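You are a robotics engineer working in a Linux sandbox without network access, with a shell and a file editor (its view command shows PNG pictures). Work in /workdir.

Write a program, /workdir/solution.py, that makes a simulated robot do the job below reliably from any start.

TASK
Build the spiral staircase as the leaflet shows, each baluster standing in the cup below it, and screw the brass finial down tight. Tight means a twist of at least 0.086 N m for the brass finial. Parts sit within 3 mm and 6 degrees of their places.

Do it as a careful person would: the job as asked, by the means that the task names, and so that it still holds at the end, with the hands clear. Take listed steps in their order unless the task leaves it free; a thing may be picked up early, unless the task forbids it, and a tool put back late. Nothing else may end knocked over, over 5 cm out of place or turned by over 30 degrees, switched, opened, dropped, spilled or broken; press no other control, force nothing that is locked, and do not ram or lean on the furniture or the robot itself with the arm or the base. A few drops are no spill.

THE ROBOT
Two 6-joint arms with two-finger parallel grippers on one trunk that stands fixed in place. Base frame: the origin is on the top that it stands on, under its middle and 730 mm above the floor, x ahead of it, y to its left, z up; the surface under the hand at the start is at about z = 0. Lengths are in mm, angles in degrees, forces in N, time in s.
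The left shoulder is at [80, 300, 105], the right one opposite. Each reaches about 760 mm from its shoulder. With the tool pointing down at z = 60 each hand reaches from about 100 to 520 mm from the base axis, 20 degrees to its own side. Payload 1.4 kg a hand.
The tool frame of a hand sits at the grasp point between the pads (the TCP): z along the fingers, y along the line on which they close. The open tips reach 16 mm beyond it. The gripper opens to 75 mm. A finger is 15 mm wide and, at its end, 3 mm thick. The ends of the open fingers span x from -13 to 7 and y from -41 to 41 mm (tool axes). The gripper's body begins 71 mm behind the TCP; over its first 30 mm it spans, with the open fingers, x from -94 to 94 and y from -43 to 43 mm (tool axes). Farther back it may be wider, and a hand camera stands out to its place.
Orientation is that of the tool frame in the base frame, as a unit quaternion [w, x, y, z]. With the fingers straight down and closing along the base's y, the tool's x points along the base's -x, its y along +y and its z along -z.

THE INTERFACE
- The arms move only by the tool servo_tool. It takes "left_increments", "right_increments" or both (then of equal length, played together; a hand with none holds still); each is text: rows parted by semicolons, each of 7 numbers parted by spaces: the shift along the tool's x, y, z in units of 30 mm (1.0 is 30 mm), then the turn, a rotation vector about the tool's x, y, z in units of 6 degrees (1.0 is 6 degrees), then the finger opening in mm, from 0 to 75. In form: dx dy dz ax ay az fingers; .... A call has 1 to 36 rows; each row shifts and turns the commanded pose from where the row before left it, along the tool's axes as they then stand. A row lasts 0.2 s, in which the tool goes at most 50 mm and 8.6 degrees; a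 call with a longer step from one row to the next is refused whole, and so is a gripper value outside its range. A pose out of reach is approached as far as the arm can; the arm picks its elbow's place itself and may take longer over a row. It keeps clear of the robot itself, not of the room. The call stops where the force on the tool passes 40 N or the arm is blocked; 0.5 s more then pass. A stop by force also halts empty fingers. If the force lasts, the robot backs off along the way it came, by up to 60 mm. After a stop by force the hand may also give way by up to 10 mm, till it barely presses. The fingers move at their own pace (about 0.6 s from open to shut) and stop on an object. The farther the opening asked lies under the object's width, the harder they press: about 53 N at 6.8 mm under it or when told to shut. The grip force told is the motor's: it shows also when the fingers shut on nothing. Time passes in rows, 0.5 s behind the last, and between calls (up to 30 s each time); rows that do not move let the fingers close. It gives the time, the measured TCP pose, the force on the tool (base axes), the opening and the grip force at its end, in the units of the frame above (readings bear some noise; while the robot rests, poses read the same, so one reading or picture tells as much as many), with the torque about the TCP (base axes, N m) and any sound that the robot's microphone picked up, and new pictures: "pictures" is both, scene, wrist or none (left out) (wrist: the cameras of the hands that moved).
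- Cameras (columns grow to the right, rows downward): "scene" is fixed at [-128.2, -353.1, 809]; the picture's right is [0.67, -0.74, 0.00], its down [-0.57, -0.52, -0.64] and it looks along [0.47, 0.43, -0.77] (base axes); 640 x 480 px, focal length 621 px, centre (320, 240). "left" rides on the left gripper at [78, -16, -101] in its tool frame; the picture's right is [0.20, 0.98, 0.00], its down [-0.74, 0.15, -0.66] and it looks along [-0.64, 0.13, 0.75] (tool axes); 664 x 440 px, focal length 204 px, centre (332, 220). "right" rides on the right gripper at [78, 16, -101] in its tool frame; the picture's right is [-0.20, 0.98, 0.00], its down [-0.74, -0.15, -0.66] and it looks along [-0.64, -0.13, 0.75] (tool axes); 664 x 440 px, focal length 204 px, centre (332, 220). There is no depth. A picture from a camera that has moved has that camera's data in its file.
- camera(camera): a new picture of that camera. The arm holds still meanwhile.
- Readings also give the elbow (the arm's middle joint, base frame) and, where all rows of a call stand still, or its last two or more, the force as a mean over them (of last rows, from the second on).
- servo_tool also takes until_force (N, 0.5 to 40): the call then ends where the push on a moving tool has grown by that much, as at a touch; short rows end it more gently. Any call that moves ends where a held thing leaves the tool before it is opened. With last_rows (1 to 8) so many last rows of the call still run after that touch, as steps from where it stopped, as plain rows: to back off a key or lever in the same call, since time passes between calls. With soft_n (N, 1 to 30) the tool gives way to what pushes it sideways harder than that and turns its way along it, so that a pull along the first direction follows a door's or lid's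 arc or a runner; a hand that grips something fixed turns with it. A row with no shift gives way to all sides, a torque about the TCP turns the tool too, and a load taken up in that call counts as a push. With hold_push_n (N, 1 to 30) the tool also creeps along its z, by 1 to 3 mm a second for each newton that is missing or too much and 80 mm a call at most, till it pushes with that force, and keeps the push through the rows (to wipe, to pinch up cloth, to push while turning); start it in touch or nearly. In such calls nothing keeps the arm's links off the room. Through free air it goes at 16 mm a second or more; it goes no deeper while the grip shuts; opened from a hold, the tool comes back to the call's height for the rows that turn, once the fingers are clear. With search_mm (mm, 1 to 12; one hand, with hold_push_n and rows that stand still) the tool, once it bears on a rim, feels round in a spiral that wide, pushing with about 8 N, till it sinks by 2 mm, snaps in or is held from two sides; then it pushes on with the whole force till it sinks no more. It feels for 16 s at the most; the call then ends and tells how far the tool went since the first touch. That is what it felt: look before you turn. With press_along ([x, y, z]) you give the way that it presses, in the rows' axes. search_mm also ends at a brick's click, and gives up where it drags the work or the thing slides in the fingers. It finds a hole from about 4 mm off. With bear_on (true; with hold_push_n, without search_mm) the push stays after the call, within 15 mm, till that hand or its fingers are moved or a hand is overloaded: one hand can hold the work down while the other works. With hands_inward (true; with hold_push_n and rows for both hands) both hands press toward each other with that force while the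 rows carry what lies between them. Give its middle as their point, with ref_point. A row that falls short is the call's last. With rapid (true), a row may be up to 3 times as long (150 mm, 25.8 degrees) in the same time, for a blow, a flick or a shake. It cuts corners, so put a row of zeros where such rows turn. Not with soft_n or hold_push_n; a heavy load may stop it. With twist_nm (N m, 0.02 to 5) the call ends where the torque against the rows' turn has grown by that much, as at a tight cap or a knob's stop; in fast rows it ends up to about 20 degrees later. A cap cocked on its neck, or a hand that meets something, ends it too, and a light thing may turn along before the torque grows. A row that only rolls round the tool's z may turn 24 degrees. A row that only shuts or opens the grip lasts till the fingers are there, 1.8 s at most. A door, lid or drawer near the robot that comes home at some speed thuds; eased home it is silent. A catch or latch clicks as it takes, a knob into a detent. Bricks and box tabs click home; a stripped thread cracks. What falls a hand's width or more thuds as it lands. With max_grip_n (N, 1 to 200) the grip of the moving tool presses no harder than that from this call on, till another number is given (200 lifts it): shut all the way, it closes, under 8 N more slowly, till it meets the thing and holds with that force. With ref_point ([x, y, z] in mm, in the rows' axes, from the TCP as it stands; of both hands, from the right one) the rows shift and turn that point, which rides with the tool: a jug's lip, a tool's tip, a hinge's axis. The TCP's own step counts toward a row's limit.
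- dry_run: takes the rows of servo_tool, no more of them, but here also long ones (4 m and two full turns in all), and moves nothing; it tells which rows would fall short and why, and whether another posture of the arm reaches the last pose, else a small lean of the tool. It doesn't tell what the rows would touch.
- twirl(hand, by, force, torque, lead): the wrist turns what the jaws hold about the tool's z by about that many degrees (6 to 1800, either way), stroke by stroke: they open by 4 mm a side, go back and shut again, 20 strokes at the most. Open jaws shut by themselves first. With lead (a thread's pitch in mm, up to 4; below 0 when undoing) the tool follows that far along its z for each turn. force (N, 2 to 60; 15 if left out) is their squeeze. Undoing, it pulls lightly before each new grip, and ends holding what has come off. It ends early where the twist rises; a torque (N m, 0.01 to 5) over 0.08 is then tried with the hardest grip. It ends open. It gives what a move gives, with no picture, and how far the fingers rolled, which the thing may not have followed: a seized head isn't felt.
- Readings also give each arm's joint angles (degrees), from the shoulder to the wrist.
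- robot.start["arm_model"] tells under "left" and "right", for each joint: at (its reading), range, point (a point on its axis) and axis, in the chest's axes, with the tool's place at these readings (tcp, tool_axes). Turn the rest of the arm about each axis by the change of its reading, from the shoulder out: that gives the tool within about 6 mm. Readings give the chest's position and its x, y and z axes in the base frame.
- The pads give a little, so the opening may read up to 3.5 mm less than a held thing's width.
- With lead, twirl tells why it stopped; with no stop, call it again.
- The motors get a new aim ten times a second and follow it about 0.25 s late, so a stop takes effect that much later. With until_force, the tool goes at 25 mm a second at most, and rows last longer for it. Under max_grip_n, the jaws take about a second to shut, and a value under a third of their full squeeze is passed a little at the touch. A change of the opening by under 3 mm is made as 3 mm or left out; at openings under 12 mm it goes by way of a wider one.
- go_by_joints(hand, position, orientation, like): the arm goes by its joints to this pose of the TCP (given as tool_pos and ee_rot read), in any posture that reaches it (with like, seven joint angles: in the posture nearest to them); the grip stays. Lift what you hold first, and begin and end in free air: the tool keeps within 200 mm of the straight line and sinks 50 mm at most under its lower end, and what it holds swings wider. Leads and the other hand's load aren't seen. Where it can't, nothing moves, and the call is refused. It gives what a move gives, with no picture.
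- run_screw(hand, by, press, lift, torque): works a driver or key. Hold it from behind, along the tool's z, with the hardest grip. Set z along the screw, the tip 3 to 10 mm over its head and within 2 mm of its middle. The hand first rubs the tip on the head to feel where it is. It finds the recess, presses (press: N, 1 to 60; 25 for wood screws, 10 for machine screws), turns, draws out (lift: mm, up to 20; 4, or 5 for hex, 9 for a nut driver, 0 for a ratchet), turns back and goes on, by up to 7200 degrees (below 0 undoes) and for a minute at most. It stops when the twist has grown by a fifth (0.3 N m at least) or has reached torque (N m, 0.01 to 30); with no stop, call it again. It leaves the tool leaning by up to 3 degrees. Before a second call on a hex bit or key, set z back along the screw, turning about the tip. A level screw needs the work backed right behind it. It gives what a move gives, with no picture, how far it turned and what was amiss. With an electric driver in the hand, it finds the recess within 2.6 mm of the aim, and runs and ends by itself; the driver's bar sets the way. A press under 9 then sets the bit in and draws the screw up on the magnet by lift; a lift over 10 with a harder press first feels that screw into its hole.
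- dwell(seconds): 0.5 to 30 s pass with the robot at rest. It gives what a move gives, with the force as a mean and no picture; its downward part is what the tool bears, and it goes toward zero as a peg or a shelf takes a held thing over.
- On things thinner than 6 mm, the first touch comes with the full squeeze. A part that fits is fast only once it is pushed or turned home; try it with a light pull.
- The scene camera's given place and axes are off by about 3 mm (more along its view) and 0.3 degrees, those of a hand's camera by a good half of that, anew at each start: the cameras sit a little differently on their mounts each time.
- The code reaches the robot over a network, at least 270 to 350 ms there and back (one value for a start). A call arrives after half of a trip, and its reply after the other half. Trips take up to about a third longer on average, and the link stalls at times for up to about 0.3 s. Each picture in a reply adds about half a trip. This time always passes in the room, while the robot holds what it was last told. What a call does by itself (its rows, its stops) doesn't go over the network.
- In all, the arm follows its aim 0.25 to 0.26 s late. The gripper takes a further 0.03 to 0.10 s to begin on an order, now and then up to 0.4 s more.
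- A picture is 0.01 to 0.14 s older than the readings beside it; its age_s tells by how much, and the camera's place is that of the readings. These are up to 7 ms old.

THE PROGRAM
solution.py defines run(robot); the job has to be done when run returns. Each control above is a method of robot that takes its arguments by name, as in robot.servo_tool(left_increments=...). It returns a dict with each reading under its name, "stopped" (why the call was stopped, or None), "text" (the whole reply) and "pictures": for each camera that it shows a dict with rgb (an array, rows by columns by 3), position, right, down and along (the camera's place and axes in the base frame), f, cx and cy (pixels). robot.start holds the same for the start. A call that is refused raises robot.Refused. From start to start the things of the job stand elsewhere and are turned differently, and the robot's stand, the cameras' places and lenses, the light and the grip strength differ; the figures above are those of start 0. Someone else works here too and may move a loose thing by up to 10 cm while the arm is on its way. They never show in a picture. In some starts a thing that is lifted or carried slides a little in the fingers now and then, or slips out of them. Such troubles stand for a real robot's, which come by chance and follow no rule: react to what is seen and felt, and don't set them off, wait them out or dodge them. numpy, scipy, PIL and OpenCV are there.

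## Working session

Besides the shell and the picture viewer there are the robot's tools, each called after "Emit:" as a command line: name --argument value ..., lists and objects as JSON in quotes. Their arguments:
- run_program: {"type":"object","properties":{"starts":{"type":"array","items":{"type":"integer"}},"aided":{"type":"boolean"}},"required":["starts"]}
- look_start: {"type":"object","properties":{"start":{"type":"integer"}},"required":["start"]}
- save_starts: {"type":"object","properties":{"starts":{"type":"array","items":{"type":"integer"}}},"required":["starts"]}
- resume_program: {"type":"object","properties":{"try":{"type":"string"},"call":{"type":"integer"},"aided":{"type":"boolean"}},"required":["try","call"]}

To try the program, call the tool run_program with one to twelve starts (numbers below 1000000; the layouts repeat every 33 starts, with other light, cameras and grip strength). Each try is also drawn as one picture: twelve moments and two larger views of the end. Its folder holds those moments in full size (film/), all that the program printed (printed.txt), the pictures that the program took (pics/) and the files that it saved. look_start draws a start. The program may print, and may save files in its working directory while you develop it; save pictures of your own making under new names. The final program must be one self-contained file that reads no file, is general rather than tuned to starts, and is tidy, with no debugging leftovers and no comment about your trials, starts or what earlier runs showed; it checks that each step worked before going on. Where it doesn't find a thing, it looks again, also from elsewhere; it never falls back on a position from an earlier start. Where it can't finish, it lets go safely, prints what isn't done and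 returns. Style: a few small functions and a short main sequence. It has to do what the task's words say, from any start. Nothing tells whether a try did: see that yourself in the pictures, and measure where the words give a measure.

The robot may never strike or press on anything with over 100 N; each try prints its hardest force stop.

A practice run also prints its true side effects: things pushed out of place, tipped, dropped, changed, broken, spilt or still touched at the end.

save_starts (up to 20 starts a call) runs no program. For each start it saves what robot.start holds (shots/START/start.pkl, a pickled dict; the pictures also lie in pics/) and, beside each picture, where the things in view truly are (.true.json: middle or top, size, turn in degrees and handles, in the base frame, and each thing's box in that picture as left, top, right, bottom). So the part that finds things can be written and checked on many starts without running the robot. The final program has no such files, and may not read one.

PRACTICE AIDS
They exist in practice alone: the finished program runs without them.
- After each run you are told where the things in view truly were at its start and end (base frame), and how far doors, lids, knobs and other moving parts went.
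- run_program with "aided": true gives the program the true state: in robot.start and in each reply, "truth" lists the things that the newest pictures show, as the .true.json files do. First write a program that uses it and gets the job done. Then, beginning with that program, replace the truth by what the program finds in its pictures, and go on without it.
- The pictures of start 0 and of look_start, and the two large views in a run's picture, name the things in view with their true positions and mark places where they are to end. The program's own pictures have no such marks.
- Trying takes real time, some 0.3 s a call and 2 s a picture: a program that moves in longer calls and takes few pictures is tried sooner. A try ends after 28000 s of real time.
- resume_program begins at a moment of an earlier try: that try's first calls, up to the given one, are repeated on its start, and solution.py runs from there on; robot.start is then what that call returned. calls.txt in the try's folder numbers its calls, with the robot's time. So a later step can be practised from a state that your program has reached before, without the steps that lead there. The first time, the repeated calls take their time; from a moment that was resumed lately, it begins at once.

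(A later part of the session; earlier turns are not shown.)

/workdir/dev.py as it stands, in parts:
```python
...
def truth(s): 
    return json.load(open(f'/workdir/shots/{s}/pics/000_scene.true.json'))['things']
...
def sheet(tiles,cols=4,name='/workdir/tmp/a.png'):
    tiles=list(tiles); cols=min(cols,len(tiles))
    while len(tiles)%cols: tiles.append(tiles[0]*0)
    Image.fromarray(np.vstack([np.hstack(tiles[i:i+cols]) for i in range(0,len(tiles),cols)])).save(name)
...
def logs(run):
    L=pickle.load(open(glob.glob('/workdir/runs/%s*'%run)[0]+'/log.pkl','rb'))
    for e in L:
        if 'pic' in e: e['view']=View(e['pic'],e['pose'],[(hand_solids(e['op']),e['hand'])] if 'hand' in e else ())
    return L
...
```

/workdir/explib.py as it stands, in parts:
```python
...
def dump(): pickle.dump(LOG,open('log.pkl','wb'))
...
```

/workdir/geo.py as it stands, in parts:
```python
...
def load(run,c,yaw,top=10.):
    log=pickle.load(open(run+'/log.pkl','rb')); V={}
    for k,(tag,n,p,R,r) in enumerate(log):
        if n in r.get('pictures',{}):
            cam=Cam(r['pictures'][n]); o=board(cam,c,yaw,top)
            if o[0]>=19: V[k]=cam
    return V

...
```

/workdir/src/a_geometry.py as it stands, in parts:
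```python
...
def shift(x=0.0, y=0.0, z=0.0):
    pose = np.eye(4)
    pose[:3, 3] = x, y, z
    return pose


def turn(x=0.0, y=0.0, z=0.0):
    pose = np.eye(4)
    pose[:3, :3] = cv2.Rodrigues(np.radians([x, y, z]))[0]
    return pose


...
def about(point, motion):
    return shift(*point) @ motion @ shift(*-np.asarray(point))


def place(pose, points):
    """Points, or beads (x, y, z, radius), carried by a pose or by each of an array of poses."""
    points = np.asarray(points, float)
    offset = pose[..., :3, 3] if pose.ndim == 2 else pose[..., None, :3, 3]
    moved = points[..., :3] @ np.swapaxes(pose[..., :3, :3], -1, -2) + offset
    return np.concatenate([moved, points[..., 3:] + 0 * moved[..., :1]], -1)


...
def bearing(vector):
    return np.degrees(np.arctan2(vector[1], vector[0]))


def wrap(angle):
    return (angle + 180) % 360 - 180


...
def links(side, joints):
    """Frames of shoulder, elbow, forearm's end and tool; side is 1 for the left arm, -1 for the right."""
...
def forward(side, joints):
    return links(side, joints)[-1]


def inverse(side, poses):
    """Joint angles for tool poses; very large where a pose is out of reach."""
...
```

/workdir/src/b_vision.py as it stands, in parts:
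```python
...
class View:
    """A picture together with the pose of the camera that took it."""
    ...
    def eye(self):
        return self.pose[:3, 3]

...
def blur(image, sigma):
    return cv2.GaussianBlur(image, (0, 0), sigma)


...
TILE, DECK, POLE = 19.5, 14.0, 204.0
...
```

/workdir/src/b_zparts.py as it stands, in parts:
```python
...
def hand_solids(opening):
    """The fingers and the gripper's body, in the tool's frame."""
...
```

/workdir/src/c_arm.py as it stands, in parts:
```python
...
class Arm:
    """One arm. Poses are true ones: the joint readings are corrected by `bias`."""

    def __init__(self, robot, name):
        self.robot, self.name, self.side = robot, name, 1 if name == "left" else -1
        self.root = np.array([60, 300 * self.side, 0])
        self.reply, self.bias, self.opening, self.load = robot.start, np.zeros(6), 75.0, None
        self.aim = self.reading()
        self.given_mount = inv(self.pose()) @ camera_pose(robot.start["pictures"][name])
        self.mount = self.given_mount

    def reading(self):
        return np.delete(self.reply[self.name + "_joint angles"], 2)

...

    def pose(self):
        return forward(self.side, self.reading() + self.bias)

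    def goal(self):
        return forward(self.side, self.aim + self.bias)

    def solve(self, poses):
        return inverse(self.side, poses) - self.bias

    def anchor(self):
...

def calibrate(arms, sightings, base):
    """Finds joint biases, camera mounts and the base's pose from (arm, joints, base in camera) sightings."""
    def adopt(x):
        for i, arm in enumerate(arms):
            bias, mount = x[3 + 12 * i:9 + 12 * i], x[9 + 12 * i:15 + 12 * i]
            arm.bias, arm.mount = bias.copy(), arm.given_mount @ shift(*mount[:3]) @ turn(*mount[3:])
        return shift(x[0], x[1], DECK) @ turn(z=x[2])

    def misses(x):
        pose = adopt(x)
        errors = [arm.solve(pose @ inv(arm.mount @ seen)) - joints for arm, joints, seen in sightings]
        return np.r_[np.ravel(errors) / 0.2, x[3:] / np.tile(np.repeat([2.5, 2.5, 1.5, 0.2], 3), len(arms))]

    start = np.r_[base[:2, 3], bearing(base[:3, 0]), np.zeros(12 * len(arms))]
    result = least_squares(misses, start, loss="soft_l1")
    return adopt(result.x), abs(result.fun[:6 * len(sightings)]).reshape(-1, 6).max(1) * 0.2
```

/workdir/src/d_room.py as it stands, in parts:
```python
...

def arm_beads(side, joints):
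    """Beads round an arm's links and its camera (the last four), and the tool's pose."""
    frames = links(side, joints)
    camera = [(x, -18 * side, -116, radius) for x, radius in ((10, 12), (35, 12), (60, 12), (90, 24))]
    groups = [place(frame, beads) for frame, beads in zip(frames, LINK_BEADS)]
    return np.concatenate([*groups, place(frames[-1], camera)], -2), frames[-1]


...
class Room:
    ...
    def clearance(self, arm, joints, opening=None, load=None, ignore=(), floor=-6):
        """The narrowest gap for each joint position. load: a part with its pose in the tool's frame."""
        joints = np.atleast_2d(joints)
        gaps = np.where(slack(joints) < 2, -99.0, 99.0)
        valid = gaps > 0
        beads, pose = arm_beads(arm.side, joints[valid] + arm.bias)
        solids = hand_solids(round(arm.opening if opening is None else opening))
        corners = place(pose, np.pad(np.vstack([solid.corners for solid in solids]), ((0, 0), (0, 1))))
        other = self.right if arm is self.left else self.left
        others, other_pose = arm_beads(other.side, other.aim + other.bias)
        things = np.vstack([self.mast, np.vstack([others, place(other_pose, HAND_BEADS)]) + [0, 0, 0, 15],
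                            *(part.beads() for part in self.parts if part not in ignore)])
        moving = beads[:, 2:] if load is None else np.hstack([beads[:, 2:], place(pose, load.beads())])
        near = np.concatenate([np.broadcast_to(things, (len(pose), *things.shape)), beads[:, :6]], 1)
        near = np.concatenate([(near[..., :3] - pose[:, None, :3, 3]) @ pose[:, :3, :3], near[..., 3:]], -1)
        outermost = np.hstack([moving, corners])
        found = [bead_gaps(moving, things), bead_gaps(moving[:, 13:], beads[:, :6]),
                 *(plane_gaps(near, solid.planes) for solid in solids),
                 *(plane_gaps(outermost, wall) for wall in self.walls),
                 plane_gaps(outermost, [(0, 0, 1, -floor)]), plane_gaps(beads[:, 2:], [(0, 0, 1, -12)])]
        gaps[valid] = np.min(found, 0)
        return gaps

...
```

View /workdir/tmp/a.png

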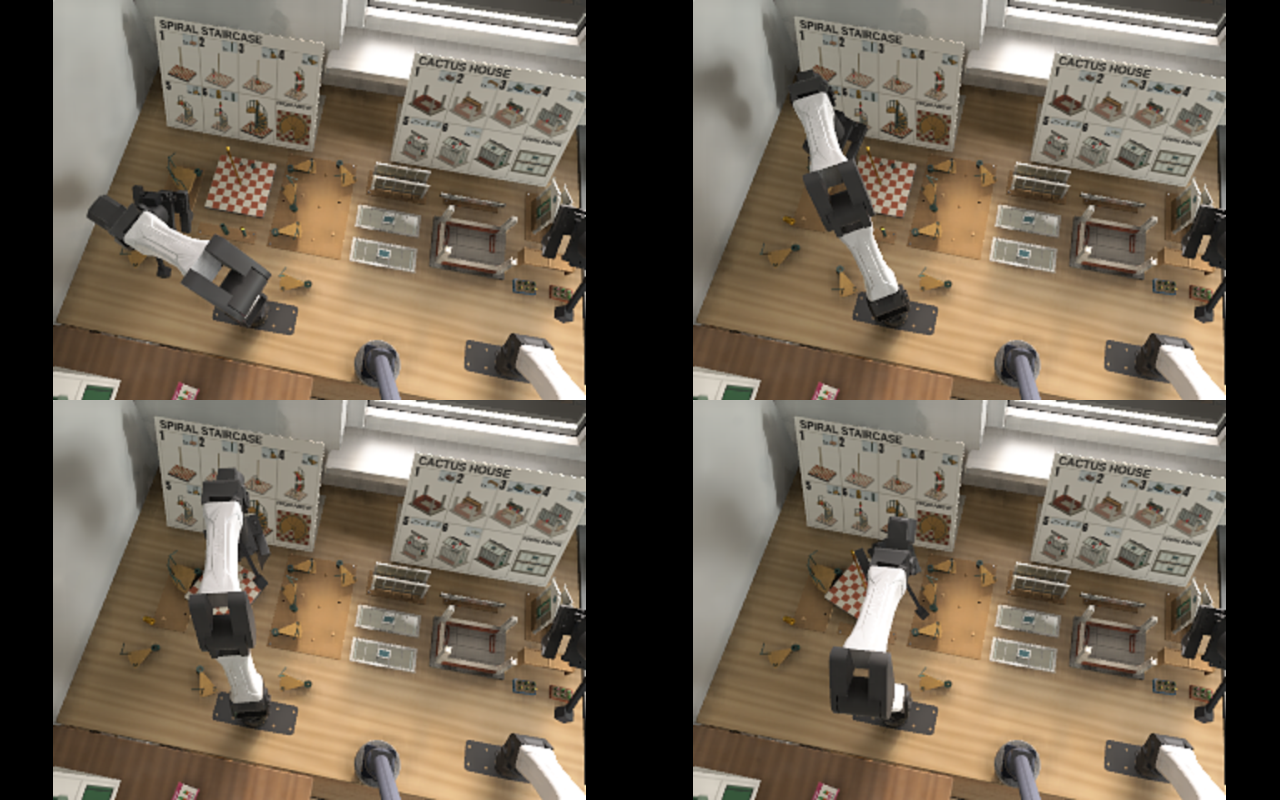

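```bash
cd /workdir
cat > tmp/cal2.py <<'E'
exec(open('dev.py').read())
D={}
for s in (0,1,6,7,12,17,20,25,26,28,31):
    E=[e for e in pickle.load(open('runs/024_start%d/log.pkl'%s,'rb')) if 'q' in e]
    for e in E: e.pop('pic')
    D[s]=E
pickle.dump(D,open('tmp/cal.pkl','wb'))
def grav(side,q):
    def h(q):
        f=links(side,q); return np.array([f[1][2,3],f[2][2,3],place(f[3],[-44,0,-110])[2]])
    return np.array([(h(q+d*.01)-h(q-d*.01))/.02*57.3/300 for d in np.eye(6)])
for name,side in (('left',1),('right',-1)):
  for s,E in D.items():
    E=[e for e in E if e['arm']==name]; lag=np.array([e['q']-e['aim'] for e in E]); print(name,s,'mean',np.median(lag,0),'sd',lag.std(0))
  E=[e for X in D.values() for e in X if e['arm']==name and abs(e['q']-e['aim']).max()<2]
  lag=np.array([e['q']-e['aim'] for e in E]); G=np.array([grav(side,e['q']) for e in E])
  for j in range(6):
    A=np.c_[G[:,j],np.ones(len(E))]; c=np.linalg.lstsq(A,lag[:,j],rcond=1e-3)[0]; print(j,c,lag[:,j].std().round(2),(lag[:,j]-A@c).std().round(2))
E
python3 tmp/cal2.py
```

```text
left 0 mean [ 0.1   0.04  0.15 -0.03  0.02  0.15] sd [0.19 0.25 0.22 0.19 0.13 0.25]
left 1 mean [ 0.05 -0.11  0.04  0.11  0.1   0.11] sd [0.21 0.2  0.24 0.2  0.21 0.26]
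left 6 mean [-0.03 -0.18  0.35 -0.14  0.08  0.  ] sd [0.14 0.24 0.21 0.88 0.55 0.5 ]
left 7 mean [0.17 0.02 0.19 0.05 0.14 0.13] sd [0.2  0.24 0.24 0.24 0.12 0.23]
left 12 mean [0.   0.03 0.09 0.01 0.12 0.  ] sd [0.11 0.19 0.15 0.2  0.3  0.12]
left 17 mean [ 0.11 -0.02  0.08 -0.02  0.17  0.13] sd [0.13 0.23 0.18 0.14 0.18 0.13]
left 20 mean [ 0.   -0.15  0.3  -0.03  0.1   0.2 ] sd [0.18 0.46 0.2  0.67 0.86 0.42]
left 25 mean [ 0.1  -0.07  0.15 -0.04  0.14  0.2 ] sd [0.27 0.28 0.19 0.17 0.25 0.3 ]
left 26 mean [ 0.01  0.    0.04 -0.04  0.07 -0.  ] sd [0.1  0.13 0.16 0.12 0.21 0.11]
left 28 mean [-0.01 -0.03  0.34 -0.03  0.05 -0.02] sd [0.11 0.19 0.23 0.22 0.19 0.18]
left 31 mean [0.1  0.02 0.05 0.04 0.1  0.16] sd [0.13 0.28 0.28 0.27 0.21 0.23]
0 [0.   0.   0.   0.06] 0.18 0.18
1 [ 0.77 -0.64 -0.02 -0.6 ] 0.24 0.23
2 [ 0.   -0.14 -0.17 -0.11] 0.23 0.23
3 [ 0.   -0.   -0.43 -0.04] 0.21 0.21
4 [ 0.    0.   -1.48  0.11] 0.2 0.17
5 [0.   0.   0.   0.11] 0.21 0.21
right 0 mean [-0.05 -0.07  0.15  0.07  0.   -0.1 ] sd [0.09 0.27 0.19 0.21 0.22 0.13]
right 1 mean [-0.02 -0.07  0.    0.07  0.02 -0.09] sd [0.07 0.28 0.07 0.13 0.04 0.18]
right 6 mean [-0.11  0.21  0.23  0.07 -0.08 -0.05] sd [0.03 0.11 0.27 0.25 0.13 0.1 ]
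right 7 mean [-0.11  0.03  0.11  0.03  0.07 -0.11] sd [0.05 0.14 0.18 0.06 0.19 0.08]
right 12 mean [ 0.    0.03  0.    0.1   0.12 -0.  ] sd [0.11 0.24 0.38 0.24 0.14 0.08]
right 17 mean [-0.06 -0.07  0.15  0.02  0.02 -0.01] sd [0.08 0.33 0.34 0.22 0.18 0.11]
right 20 mean [-0.   -0.07  0.3   0.06  0.   -0.1 ] sd [0.06 0.29 0.11 0.13 0.15 0.13]
right 25 mean [-0.1  -0.01  0.15  0.09  0.1  -0.1 ] sd [0.07 0.24 0.14 0.13 0.17 0.09]
right 26 mean [ 0.01  0.05  0.03  0.09  0.07 -0.02] sd [0.23 0.1  0.14 0.18 0.14 0.15]
right 28 mean [ 0.01  0.21  0.08  0.19  0.09 -0.07] sd [0.14 0.21 0.33 0.22 0.24 0.09]
right 31 mean [-0.02  0.06  0.19 -0.08  0.15 -0.13] sd [0.13 0.29 0.31 0.26 0.19 0.15]
0 [ 0.    0.    0.   -0.04] 0.12 0.12
1 [ 1.29 -1.1   0.01 -0.84] 0.27 0.26
2 [ 0.   -1.19  0.49 -0.32] 0.26 0.26
3 [ 0.   -0.   -0.26 -0.  ] 0.2 0.2
4 [ 0.    0.   -2.24  0.08] 0.18 0.12
5 [ 0.    0.    0.   -0.07] 0.13 0.13
```

```bash
cd /workdir; cat > tmp/cal3.py <<'E'
exec(open('dev.py').read())
D=pickle.load(open('tmp/cal.pkl','rb'))
def grav(side,q):
    def h(q):
        f=links(side,q); return np.array([f[1][2,3],f[2][2,3],place(f[3],[-44,0,-110])[2]])
    return np.array([(h(q+d*.01)-h(q-d*.01))/.02*57.3/300 for d in np.eye(6)])@[.5,.5,1]
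ALL=[]
for s,E in D.items():
    if s in(1,): continue
    t=[t for t in truth(s) if 'base' in t['name']][0]; tb=shift(*t['centre'][:2],DECK)@turn(z=t['yaw'])
    if s==20: tb=shift(350,127,DECK)@turn(z=-95); E=E[3:]
    if s==25: tb=shift(407,299,DECK)@turn(z=179)
    for e in E:
        if abs(e['q']-e['aim']).max()>1.5: print('outlier',s,e['arm'],e['hand'][:3,3],e['q']-e['aim'],e['aim'])
    S=[e for e in E if e['seen'] is not None and abs(e['q']-e['aim']).max()<1.5]
    class A: pass
    arms={}
    for n,side in (('left',1),('right',-1)):
        a=Arm.__new__(Arm); a.side=side; a.name=n; a.given_mount=[e for e in E if e['arm']==n][0]['mount']; arms[n]=a
    sight=[]
    for e in S:
        B=e['seen']; B=B@turn(z=180) if B[:3,0]@tb[:3,0]<0 else B
        sight.append((arms[e['arm']],e['q'],inv(e['pose'])@B))
    est,err=calibrate(list(arms.values()),sight,tb)
    res=np.array([a.solve(est@inv(a.mount@seen))-q for a,q,seen in sight])
    pos=np.array([(forward(a.side,q+a.bias)@a.mount@seen)[:3,3]-est[:3,3] for a,q,seen in sight])
    nl=sum(a.side>0 for a,_,_ in sight)
    print(s,nl,len(sight)-nl,'base err',(est-tb)[:2,3],round(wrap(bearing(est[:3,0])-bearing(tb[:3,0])),1),'bias',arms['left'].bias,'mount',(inv(arms['left'].given_mount)@arms['left'].mount)[:3,3],'res',res[:nl].std(0),'pos',pos[:nl].std(0))
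    for (a,q,seen),r in zip(sight,res): ALL.append((s,a.side,q,r,grav(a.side,q)))
    D[s]=(sight,tb,arms)
pickle.dump([(s,[(a.side,q,seen,a.given_mount) for a,q,seen in v[0]],v[1]) for s,v in D.items() if isinstance(v,tuple)],open('tmp/sight.pkl','wb'))
E
python3 tmp/cal3.py
```

```text
0 14 4 base err [-6.87  5.06] 0.4 bias [-0.67  0.08  0.77  2.05  0.2  -2.85] mount [ 0.63 -0.02 -4.48] res [0.15 0.29 0.28 0.23 0.18 0.2 ] pos [1.35 0.73 1.38]
outlier 6 left [292.11  97.   127.7 ] [-0.3  -0.66  0.47  3.28  2.23  1.96] [ 47.3  -10.34 116.63  40.32 104.37  20.64]
6 8 4 base err [-14.32   8.59] 0.9 bias [-1.07 -0.55  1.61  3.25 -0.4  -1.31] mount [-0.52 -0.45 -0.05] res [0.14 0.55 0.26 0.16 0.22 0.21] pos [1.3  0.7  1.82]
7 14 5 base err [-6.75 -0.35] 0.6 bias [-0.31  0.23  0.86  1.44 -0.83  1.24] mount [-0.78  1.74 -0.27] res [0.2  0.24 0.27 0.18 0.23 0.26] pos [1.48 1.13 2.17]
12 12 6 base err [5.49 3.81] 0.5 bias [ 0.87  0.27  0.33 -1.03  3.35 -0.02] mount [-0.97  1.91 -0.18] res [0.15 0.15 0.31 0.23 0.3  0.21] pos [1.05 1.32 1.51]
17 14 6 base err [-1.7   1.07] -0.1 bias [ 0.53  0.02  0.42  0.48  1.35 -1.58] mount [ 1.07  1.04 -0.47] res [0.13 0.15 0.21 0.14 0.29 0.16] pos [1.16 1.2  0.87]
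outlier 20 left [292.7  150.01 178.28] [-0.64 -1.89 -0.41  2.56  3.48  1.73] [ 35.04   1.39  92.31  75.94  78.32 -47.93]
20 9 4 base err [ 0.16 -3.68] -0.5 bias [ 0.9  -0.06  0.15 -0.56 -0.01 -2.44] mount [ 0.14 -0.05  1.58] res [0.09 0.17 0.16 0.16 0.12 0.08] pos [0.47 0.71 0.57]
25 12 4 base err [6.79 4.02] 0.6 bias [-0.26 -0.13 -0.08 -1.22  0.39 -1.46] mount [-0.22  1.57  1.6 ] res [0.26 0.31 0.11 0.12 0.21 0.22] pos [0.71 0.66 1.34]
26 14 2 base err [-3.23 -1.95] -0.6 bias [ 1.11  0.53 -0.07  1.1   1.94  1.26] mount [ 0.29 -0.45 -1.83] res [0.2  0.14 0.25 0.21 0.37 0.34] pos [0.91 1.86 1.62]
28 11 3 base err [-9.83 -1.79] -0.3 bias [-0.56  0.12  0.43  2.29 -1.62  3.12] mount [-0.68  0.88 -1.31] res [0.17 0.17 0.19 0.15 0.17 0.17] pos [1.13 0.74 1.28]
31 10 5 base err [-5.32  7.12] 1.6 bias [-1.29 -0.18  0.81  1.47 -0.67 -1.34] mount [-0.17  0.58 -0.61] res [0.14 0.13 0.13 0.09 0.08 0.12] pos [0.66 0.6  0.8 ]
```

```bash
cd /workdir; cat > tmp/cal4.py <<'E'
exec(open('dev.py').read())
D=pickle.load(open('tmp/sight.pkl','rb'))
def grav(side,q):
    def h(q):
        f=links(side,q); return np.array([f[1][2,3],f[2][2,3],place(f[3],[-44,0,-110])[2]])
    return np.array([(h(q+d*.01)-h(q-d*.01))/.02*57.3/300 for d in np.eye(6)])@[.5,.5,1]
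def fit(S,tb,root,tilt,mt,comp,show):
    side=S[0][0]; Q=np.array([x[1] for x in S]); seen=np.array([x[2] for x in S]); M=S[0][3]; G=np.array([grav(side,q) for q in Q])
    def res(x):
        H=inv(shift(*x[12:15])@about([60,300*side,0],turn(*x[15:18])))@tb@inv(M@shift(*x[6:9])@turn(*x[9:12])@seen)
        return inverse(side,H)-x[:6]-Q-G*x[18:24]
    sd=np.r_[[2.5]*6,[mt]*3,[.2]*3,root,tilt,tilt,.001,comp]
    r=least_squares(lambda x:np.r_[res(x).ravel()/.2,x/sd],np.zeros(24),loss='soft_l1'); x=r.x
    if show: print('bias',x[:6],'mount',x[6:9],'root',x[12:15],x[15:17],'comp',x[19:23],'res',res(x).std(0))
    return r.cost
e=1e-3
for name,args in dict(plain=([e]*3,e,1.5,[e]*6),xy=([15,15,e],e,1.5,[e]*6),xyz=([15]*3,e,1.5,[e]*6),tilt=([15]*3,1,1.5,[e]*6),comp=([15]*3,e,1.5,[e,1,1,1,1,e])).items():
    print(name,np.array([fit([x for x in S if x[0]>0],tb,*args,name in('xyz','comp')) for s,S,tb in D]))
E
python3 tmp/cal4.py
```

```text
plain [137.03 196.86 148.06  62.36  39.62  13.57  86.53  48.6   74.45  94.4 ]
xy [36.78 25.39 39.43 30.18 27.25 10.6  27.51 43.06 20.83  9.04]
bias [-0.37 -0.01  0.49  2.38  0.22 -2.99] mount [ 0.95  0.81 -5.04] root [ 8.04 -3.82 -2.47] [ 0. -0.] comp [-0.  0. -0.  0.] res [0.15 0.21 0.26 0.23 0.19 0.19]
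bias [-0.57 -0.42 -0.08  4.68 -0.45 -1.68] mount [-0.91  1.16 -1.04] root [16.49 -5.74 -8.35] [0. 0.] comp [-0.  0.  0. -0.] res [0.09 0.27 0.2  0.16 0.22 0.17]
bias [ 0.26  0.23  0.96  1.34 -0.83  1.21] mount [-0.59  1.48 -0.25] root [8.65 3.55 0.7 ] [ 0. -0.] comp [-0. -0. -0.  0.] res [0.2  0.23 0.27 0.17 0.23 0.25]
bias [ 1.26  0.12  0.78 -1.33  3.37 -0.14] mount [-0.5   2.05 -0.46] root [-3.77 -1.89  1.18] [ 0. -0.] comp [-0. -0. -0.  0.] res [0.16 0.15 0.26 0.21 0.28 0.2 ]
bias [ 0.43  0.02  0.31  0.59  1.35 -1.56] mount [ 1.01  1.21 -0.54] root [ 1.5  -1.57 -0.65] [-0. -0.] comp [-0.  0. -0.  0.] res [0.13 0.15 0.2  0.14 0.29 0.16]
bias [ 0.27 -0.1   0.18 -0.54 -0.01 -2.53] mount [0.37 0.15 1.46] root [-1.92  0.31 -0.2 ] [ 0. -0.] comp [-0. -0.  0.  0.] res [0.09 0.15 0.15 0.16 0.13 0.09]
bias [ 0.34 -0.14 -0.27 -1.03  0.39 -1.45] mount [-0.34  1.84  1.43] root [-6.66 -0.27 -1.18] [-0. -0.] comp [-0. -0. -0.  0.] res [0.26 0.28 0.11 0.13 0.22 0.22]
bias [0.44 0.5  0.09 0.96 1.95 1.23] mount [ 0.37 -0.55 -1.87] root [ 1.1  -0.97  0.72] [-0. -0.] comp [-0. -0. -0.  0.] res [0.2  0.13 0.25 0.21 0.37 0.35]
bias [-0.77  0.14  0.59  2.13 -1.63  3.18] mount [-0.8   0.22 -1.11] root [9.09 0.59 1.38] [ 0. -0.] comp [-0.  0.  0. -0.] res [0.18 0.18 0.2  0.15 0.16 0.18]
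bias [ 0.38 -0.1   0.62  1.58 -0.7  -1.25] mount [-0.53  1.09 -0.63] root [10.35  2.63 -1.  ] [ 0. -0.] comp [-0. -0. -0.  0.] res [0.13 0.12 0.11 0.08 0.09 0.13]
xyz [35.95 18.74 39.37 30.   27.22 10.59 27.3  42.99 20.57  8.91]
tilt [17.19 16.79 12.67 11.24 12.22  6.96 16.12 12.54 10.67  7.04]
bias [-0.4  -0.35  1.41  2.19  0.21 -3.02] mount [ 0.95  0.87 -5.08] root [ 7.91 -3.94 -1.94] [ 0. -0.] comp [-0.25  0.58 -0.69  0.49] res [0.15 0.15 0.26 0.21 0.19 0.19]
bias [-0.57 -0.79  0.36  4.51 -0.43 -1.68] mount [-0.88  0.84 -0.88] root [16.44 -5.74 -7.12] [0. 0.] comp [-0.32  0.16  0.   -0.84] res [0.09 0.2  0.2  0.14 0.22 0.17]
bias [ 0.25  0.07  0.84  1.32 -0.83  1.2 ] mount [-0.61  1.47 -0.28] root [8.6  3.53 0.62] [ 0. -0.] comp [-0.13 -0.08 -0.23  0.43] res [0.2  0.21 0.28 0.17 0.23 0.26]
bias [ 1.24 -0.13  0.75 -1.49  3.35 -0.17] mount [-0.43  1.96 -0.44] root [-3.87 -2.06  1.8 ] [ 0. -0.] comp [-0.17 -0.12 -0.48  0.56] res [0.16 0.12 0.26 0.19 0.28 0.2 ]
bias [ 0.43 -0.21  0.4   0.46  1.34 -1.56] mount [ 0.91  1.22 -0.48] root [ 1.43 -1.48 -0.37] [ 0. -0.] comp [-0.2   0.02 -0.73  0.23] res [0.13 0.12 0.21 0.12 0.29 0.16]
bias [ 0.29 -0.32 -0.57 -0.5   0.01 -2.51] mount [0.45 0.02 1.51] root [-2.01  0.38  0.02] [ 0. -0.] comp [-0.2  -0.54  0.47  0.25] res [0.09 0.13 0.13 0.15 0.13 0.08]
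bias [ 0.35 -0.47 -0.32 -1.15  0.4  -1.43] mount [-0.4   1.56  1.55] root [-6.84 -0.2  -0.45] [-0. -0.] comp [-0.28 -0.09 -0.25  0.47] res [0.26 0.2  0.12 0.12 0.21 0.22]
bias [ 0.46  0.31 -0.25  0.88  1.94  1.24] mount [ 0.42 -0.63 -2.  ] root [ 1.04 -0.84  0.86] [-0. -0.] comp [-0.21 -0.26 -0.09  1.75] res [0.2  0.1  0.25 0.2  0.35 0.34]
bias [-0.79 -0.17  0.84  2.11 -1.63  3.17] mount [-0.94  0.4  -0.96] root [8.81 0.65 1.42] [ 0. -0.] comp [-0.23  0.17  0.1  -0.36] res [0.17 0.13 0.22 0.16 0.16 0.16]
bias [ 0.36 -0.18  0.43  1.57 -0.69 -1.27] mount [-0.5   1.08 -0.6 ] root [10.3   2.54 -1.03] [ 0. -0.] comp [-0.06 -0.13 -0.27  0.08] res [0.13 0.12 0.11 0.07 0.09 0.13]
comp [33.24 16.89 38.83 28.45 25.26  9.44 24.36 40.9  19.4   8.72]
```

```bash
cd /workdir; cat >> tmp/cal4.py <<'E'
print()
for sd in (1,-1):
  for s,S,tb in D: fit([x for x in S if x[0]==sd],tb,[15,15,8],1,1.5,[e]*6,True)
  print()
E
sed -i 's/^for name,args in dict/for name,args in {} and dict/; s/comp=(\[15\]\*3,e,1.5,\[e,1,1,1,1,e\])).items():/comp=([15]*3,e,1.5,[e,1,1,1,1,e])).items():/' tmp/cal4.py; python3 tmp/cal4.py
```

```text
bias [-0.47  0.19  0.59  2.43 -0.28 -3.02] mount [ 0.85  0.57 -5.11] root [11.36 -2.78 -2.89] [ 0.17 -0.78] comp [-0.  0. -0. -0.] res [0.11 0.16 0.12 0.16 0.06 0.09]
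bias [-0.65 -0.58  0.07  4.55 -0.68 -1.7 ] mount [-0.93  1.69 -1.03] root [16.27 -3.68 -7.94] [0.44 0.05] comp [-0.  0.  0. -0.] res [0.1  0.25 0.19 0.11 0.21 0.14]
bias [ 0.17  0.57  0.69  1.72 -1.49  1.22] mount [-0.82  0.61 -0.25] root [12.72  5.53 -0.74] [ 0.29 -0.95] comp [-0. -0. -0. -0.] res [0.1  0.13 0.11 0.13 0.09 0.11]
bias [ 1.27  0.59  0.88 -1.25  3.01 -0.08] mount [-0.51  1.15 -0.19] root [ 0.16 -1.71  1.03] [-0.17 -1.04] comp [-0. -0. -0. -0.] res [0.08 0.12 0.09 0.15 0.07 0.08]
bias [ 0.38  0.27  0.2   0.87  1.11 -1.59] mount [ 0.99  1.28 -0.77] root [ 4.67 -1.81 -2.5 ] [-0.1  -0.75] comp [-0. -0. -0. -0.] res [0.07 0.15 0.08 0.13 0.13 0.09]
bias [ 0.16  0.08  0.36 -0.56 -0.2  -2.55] mount [0.39 0.41 1.27] root [ 0.07 -0.13 -0.66] [-0.07 -0.53] comp [-0. -0.  0. -0.] res [0.07 0.14 0.13 0.11 0.07 0.05]
bias [ 0.49  0.5  -0.26 -1.02  0.74 -1.38] mount [-0.55  1.33  1.6 ] root [-4.13 -1.16 -1.36] [-0.27 -0.99] comp [-0. -0. -0. -0.] res [0.15 0.26 0.1  0.11 0.09 0.12]
bias [0.32 0.71 0.05 1.27 1.43 1.2 ] mount [ 0.31  0.   -2.3 ] root [ 5.87 -1.28 -1.4 ] [-0.07 -1.05] comp [-0. -0. -0. -0.] res [0.09 0.1  0.09 0.08 0.1  0.25]
bias [-0.86  0.18  0.63  2.2  -2.21  3.2 ] mount [-1.39  0.77 -1.66] root [11.76  3.19 -0.03] [ 0.46 -0.53] comp [-0. -0. -0. -0.] res [0.08 0.14 0.07 0.11 0.1  0.1 ]
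bias [ 0.3  -0.    0.49  1.72 -0.92 -1.3 ] mount [-0.57  0.97 -0.55] root [11.37  3.1  -1.64] [ 0.1  -0.27] comp [-0. -0. -0. -0.] res [0.11 0.1  0.09 0.06 0.09 0.11]

bias [ 1.37  0.36  0.34 -0.51  2.6   0.26] mount [ 0.64 -0.46 -1.55] root [ 4.55 -0.02 -3.23] [-0.1  -1.21] comp [-0. -0. -0. -0.] res [0.04 0.06 0.03 0.1  0.1  0.07]
bias [ 0.58  0.53  0.31 -1.13  1.77 -1.73] mount [0.56 0.18 0.48] root [-1.04  2.55  0.31] [-0.34 -1.16] comp [-0. -0. -0. -0.] res [0.06 0.05 0.04 0.1  0.04 0.03]
bias [-0.83  0.08  0.51  1.23 -1.8  -1.05] mount [-0.62 -0.18  2.06] root [ 5.08 -1.34 -0.68] [-0.7  -0.58] comp [-0. -0.  0. -0.] res [0.02 0.09 0.06 0.08 0.09 0.13]
bias [-1.05  0.12  0.7  -1.79 -2.22 -0.54] mount [-1.09  0.09 -0.59] root [-8.4  -0.95  2.65] [-0.26 -0.53] comp [-0. -0. -0. -0.] res [0.09 0.07 0.04 0.02 0.08 0.06]
bias [-0.22  0.75  0.96  0.89 -2.09  2.78] mount [-0.44 -0.52 -0.65] root [ 8.51 -5.21  0.98] [-0.16 -1.37] comp [-0. -0.  0. -0.] res [0.13 0.15 0.11 0.07 0.14 0.11]
bias [ 0.48  1.08 -0.94  2.14  1.51 -0.25] mount [-1.22  0.29  4.37] root [ 5.19  0.41 -0.93] [-0.06 -0.74] comp [-0. -0. -0.  0.] res [0.06 0.1  0.04 0.08 0.05 0.06]
bias [-0.69  0.12  0.38 -1.13 -1.03  1.44] mount [-0.94  0.04 -2.07] root [-10.37  -2.55   0.42] [-0.19 -0.36] comp [-0. -0. -0. -0.] res [0.07 0.05 0.03 0.03 0.06 0.06]
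bias [-0.08  0.5   1.03  1.9  -0.1  -1.62] mount [-0.17  0.18  0.11] root [7.53 3.15 1.29] [ 0.12 -0.8 ] comp [-0. -0. -0.  0.] res [0.05 0.11 0.05 0.04 0.03 0.04]
bias [-0.02 -0.1   0.16  2.89 -0.45 -0.56] mount [ 0.05 -0.11  1.16] root [12.78 -2.63 -3.08] [-0.58 -0.06] comp [-0.  0. -0.  0.] res [0.04 0.06 0.04 0.03 0.03 0.11]
bias [-0.12  1.26  0.98 -1.76  0.36  0.7 ] mount [-0.22 -0.05 -0.74] root [-4.47  2.62  0.98] [ 0.85 -1.5 ] comp [-0. -0.  0. -0.] res [0.12 0.36 0.17 0.03 0.16 0.14]
```

```bash
cd /workdir
python3 - <<'E'
import re
s=open('src/c_arm.py').read()
s=s.replace('''    """One arm. Poses are true ones: the joint readings are corrected by `bias`."""''','''    """One arm. Poses are true ones: `bias` corrects the joint readings, `stand` the place of its foot."""''')
s=s.replace('''        self.reply, self.bias, self.opening, self.load = robot.start, np.zeros(6), 75.0, None
''','''        self.reply, self.opening, self.load = robot.start, 75.0, None
        self.bias, self.stand = np.zeros(6), np.eye(4)
''')
s=s.replace('''    def pose(self):
        return forward(self.side, self.reading() + self.bias)

    def goal(self):
        return forward(self.side, self.aim + self.bias)

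    def solve(self, poses):
        return inverse(self.side, poses) - self.bias
''','''    def frames(self, joints):
        return [self.stand @ frame for frame in links(self.side, joints + self.bias)]

    def pose(self):
        return self.frames(self.reading())[-1]

    def goal(self):
        return self.frames(self.aim)[-1]

    def solve(self, poses):
        return inverse(self.side, inv(self.stand) @ poses) - self.bias
''')
s=s[:s.index('def calibrate')]+'''def calibrate(arm, sightings, base):
    """Corrects an arm's model so that its (joints, base in camera) sightings agree with the base's pose."""
    joints, seen = (np.array(column) for column in zip(*sightings))
    doubt = np.repeat([2.5, 2.5, 1.5, 0.2, 1, 10, 0.7], [3, 3, 3, 3, 0, 3, 2])

    def misses(x):
        arm.bias, arm.mount = x[:6].copy(), arm.given_mount @ shift(*x[6:9]) @ turn(*x[9:12])
        arm.stand = shift(*x[12:15]) @ about(arm.root, turn(*x[15:]))
        return np.r_[np.ravel(arm.solve(base @ inv(arm.mount @ seen)) - joints) / 0.15, x / doubt]

    return misses(least_squares(misses, np.zeros(17), loss="soft_l1").x)[:joints.size].reshape(-1, 6) * 0.15


'''
open('src/c_arm.py','w').write(s)
s=open('src/d_room.py').read()
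s=s.replace('''def arm_beads(side, joints):''','''def arm_beads(arm, joints):''').replace("frames = links(side, joints)","frames = arm.frames(joints)").replace("-18 * side","-18 * arm.side")
s=s.replace("arm_beads(arm.side, joints[valid] + arm.bias)","arm_beads(arm, joints[valid])").replace("arm_beads(other.side, other.aim + other.bias)","arm_beads(other, other.aim)")
open('src/d_room.py','w').write(s)
E
cat > tmp/prep.py <<'E'
# calibrated views of run 024 in the true frame -> tmp/views_S.pkl
exec(open('dev.py').read())
for s in (0,1,6,7,12,17,20,25,26,28,31):
    E=pickle.load(open('runs/024_start%d/log.pkl'%s,'rb'))
    t=[t for t in truth(s) if 'base' in t['name']][0]; tb=shift(*t['centre'][:2],DECK)@turn(z=t['yaw']); use=E
    if s==20: tb=shift(350,127,DECK)@turn(z=-95); use=E[3:]
    if s==25: tb=shift(407,299,DECK)@turn(z=179)
    if s==1: use=E[:9]
    for n,side in (('left',1),('right',-1)):
        a=Arm.__new__(Arm); a.side=side; a.root=np.array([60,300*side,0]); a.bias=np.zeros(6); a.stand=np.eye(4); a.mount=a.given_mount=[e for e in E if e.get('arm')==n][0]['mount']
        S=[(e['q'],inv(e['pose'])@e['seen']@turn(z=180*(e['seen'][:3,0]@tb[:3,0]<0))) for e in use if e.get('arm')==n and e['seen'] is not None]
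        if S: r=calibrate(a,S,tb); print(s,n,len(S),r.std(0))
        for e in E:
            if e.get('arm')==n: e['hand']=a.frames(e['q'])[-1]; e['pose']=e['hand']@a.mount
    pickle.dump((E,tb),open('tmp/views_%d.pkl'%s,'wb'))
E
python3 tmp/prep.py >/dev/null; cat >> dev.py <<'E'
def views(s):
    E,tb=pickle.load(open('/workdir/tmp/views_%d.pkl'%s,'rb'))
    for e in E: e['view']=View(e['pic'],e['pose'],[(hand_solids(round(e['op'])),e['hand'])] if 'hand' in e else ())
    return E,tb
E
cat > tmp/t.py <<'E'
exec(open('dev.py').read())
E,tb=views(int(sys.argv[1]))
ims=[cv2.resize(e['view'].rgb.astype('uint8')[::-1,::-1] if e['tag']!='scene' else e['view'].rgb.astype('uint8'),(664,440)) for e in E if e['tag'] in('sweep','scene')]
sheet(ims,3)
E
python3 tmp/t.py 7
```

```text
(no output)
```

View /workdir/tmp/a.png

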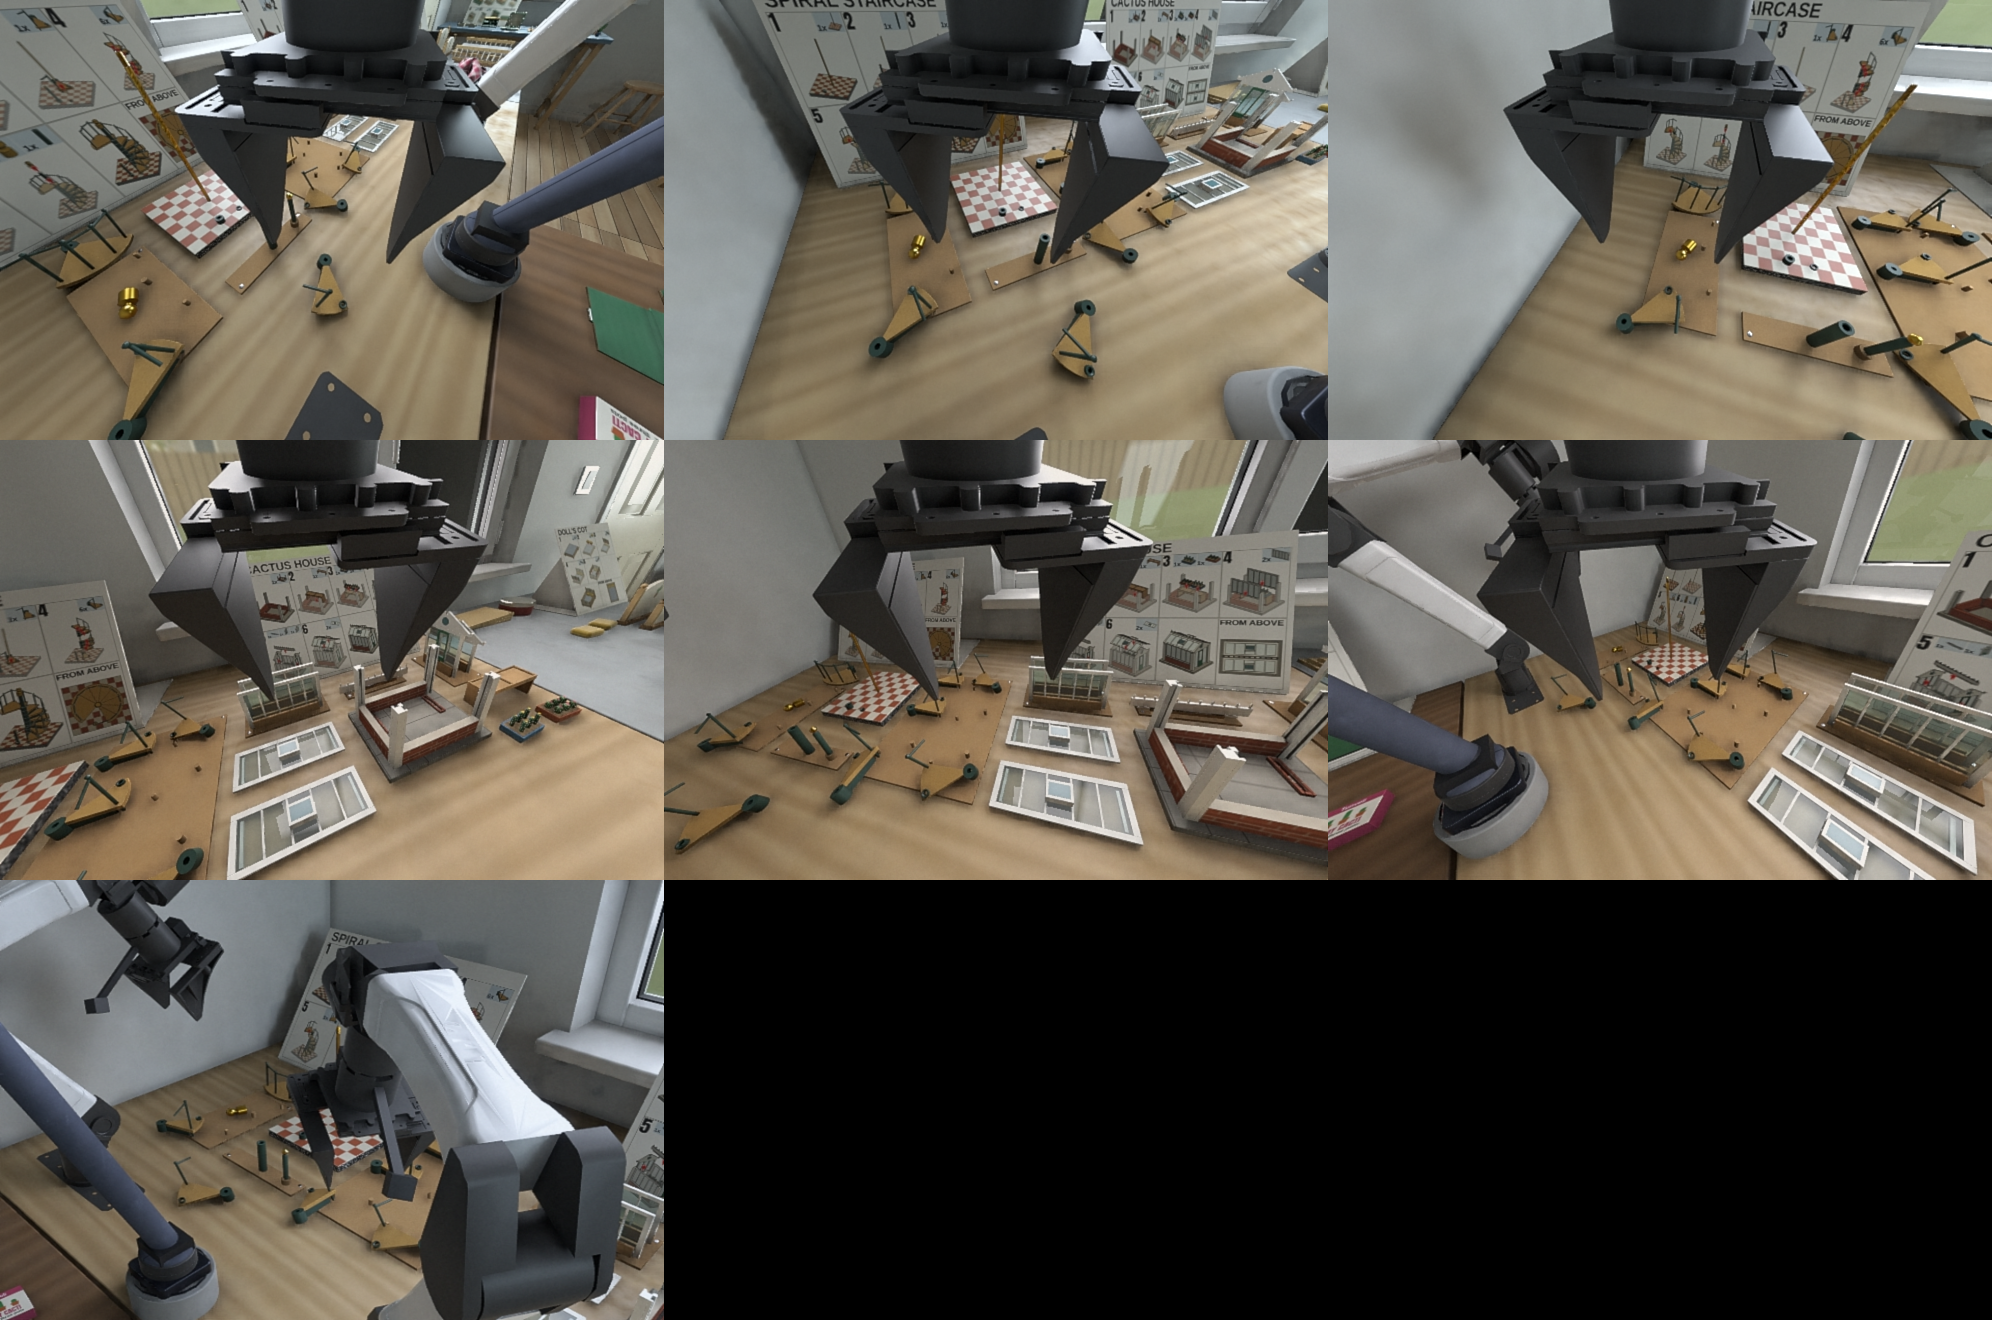

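```bash
cd /workdir; cat > tmp/t.py <<'E'
exec(open('dev.py').read())
T=[]
for s,i in ((7,1),(26,4),(12,17)):
    E,tb=views(s); v=E[i]['view']; r,g,b=np.moveaxis(v.rgb,-1,0)
    t=v.tints[...,0]; k=np.ones((25,25))
    a=cv2.morphologyEx(t,cv2.MORPH_BLACKHAT,k)
    c=np.log((g+8)/(r+8)); c2=cv2.morphologyEx(blur(c,.6),cv2.MORPH_TOPHAT,k)
    br=np.log((r+g+16)/(2*b+16)); br2=cv2.morphologyEx(blur(br,.6),cv2.MORPH_TOPHAT,k)
    f=lambda x:np.dstack([np.clip(x*255,0,255)]*3).astype('uint8')[::-1,::-1]
    T+=[cv2.resize(x,(498,330),interpolation=cv2.INTER_AREA) for x in (f(a/1.5),f(c2/.5),f(br2/1.2))]
sheet(T,3)
E
python3 tmp/t.py
```

```text
(no output)
```

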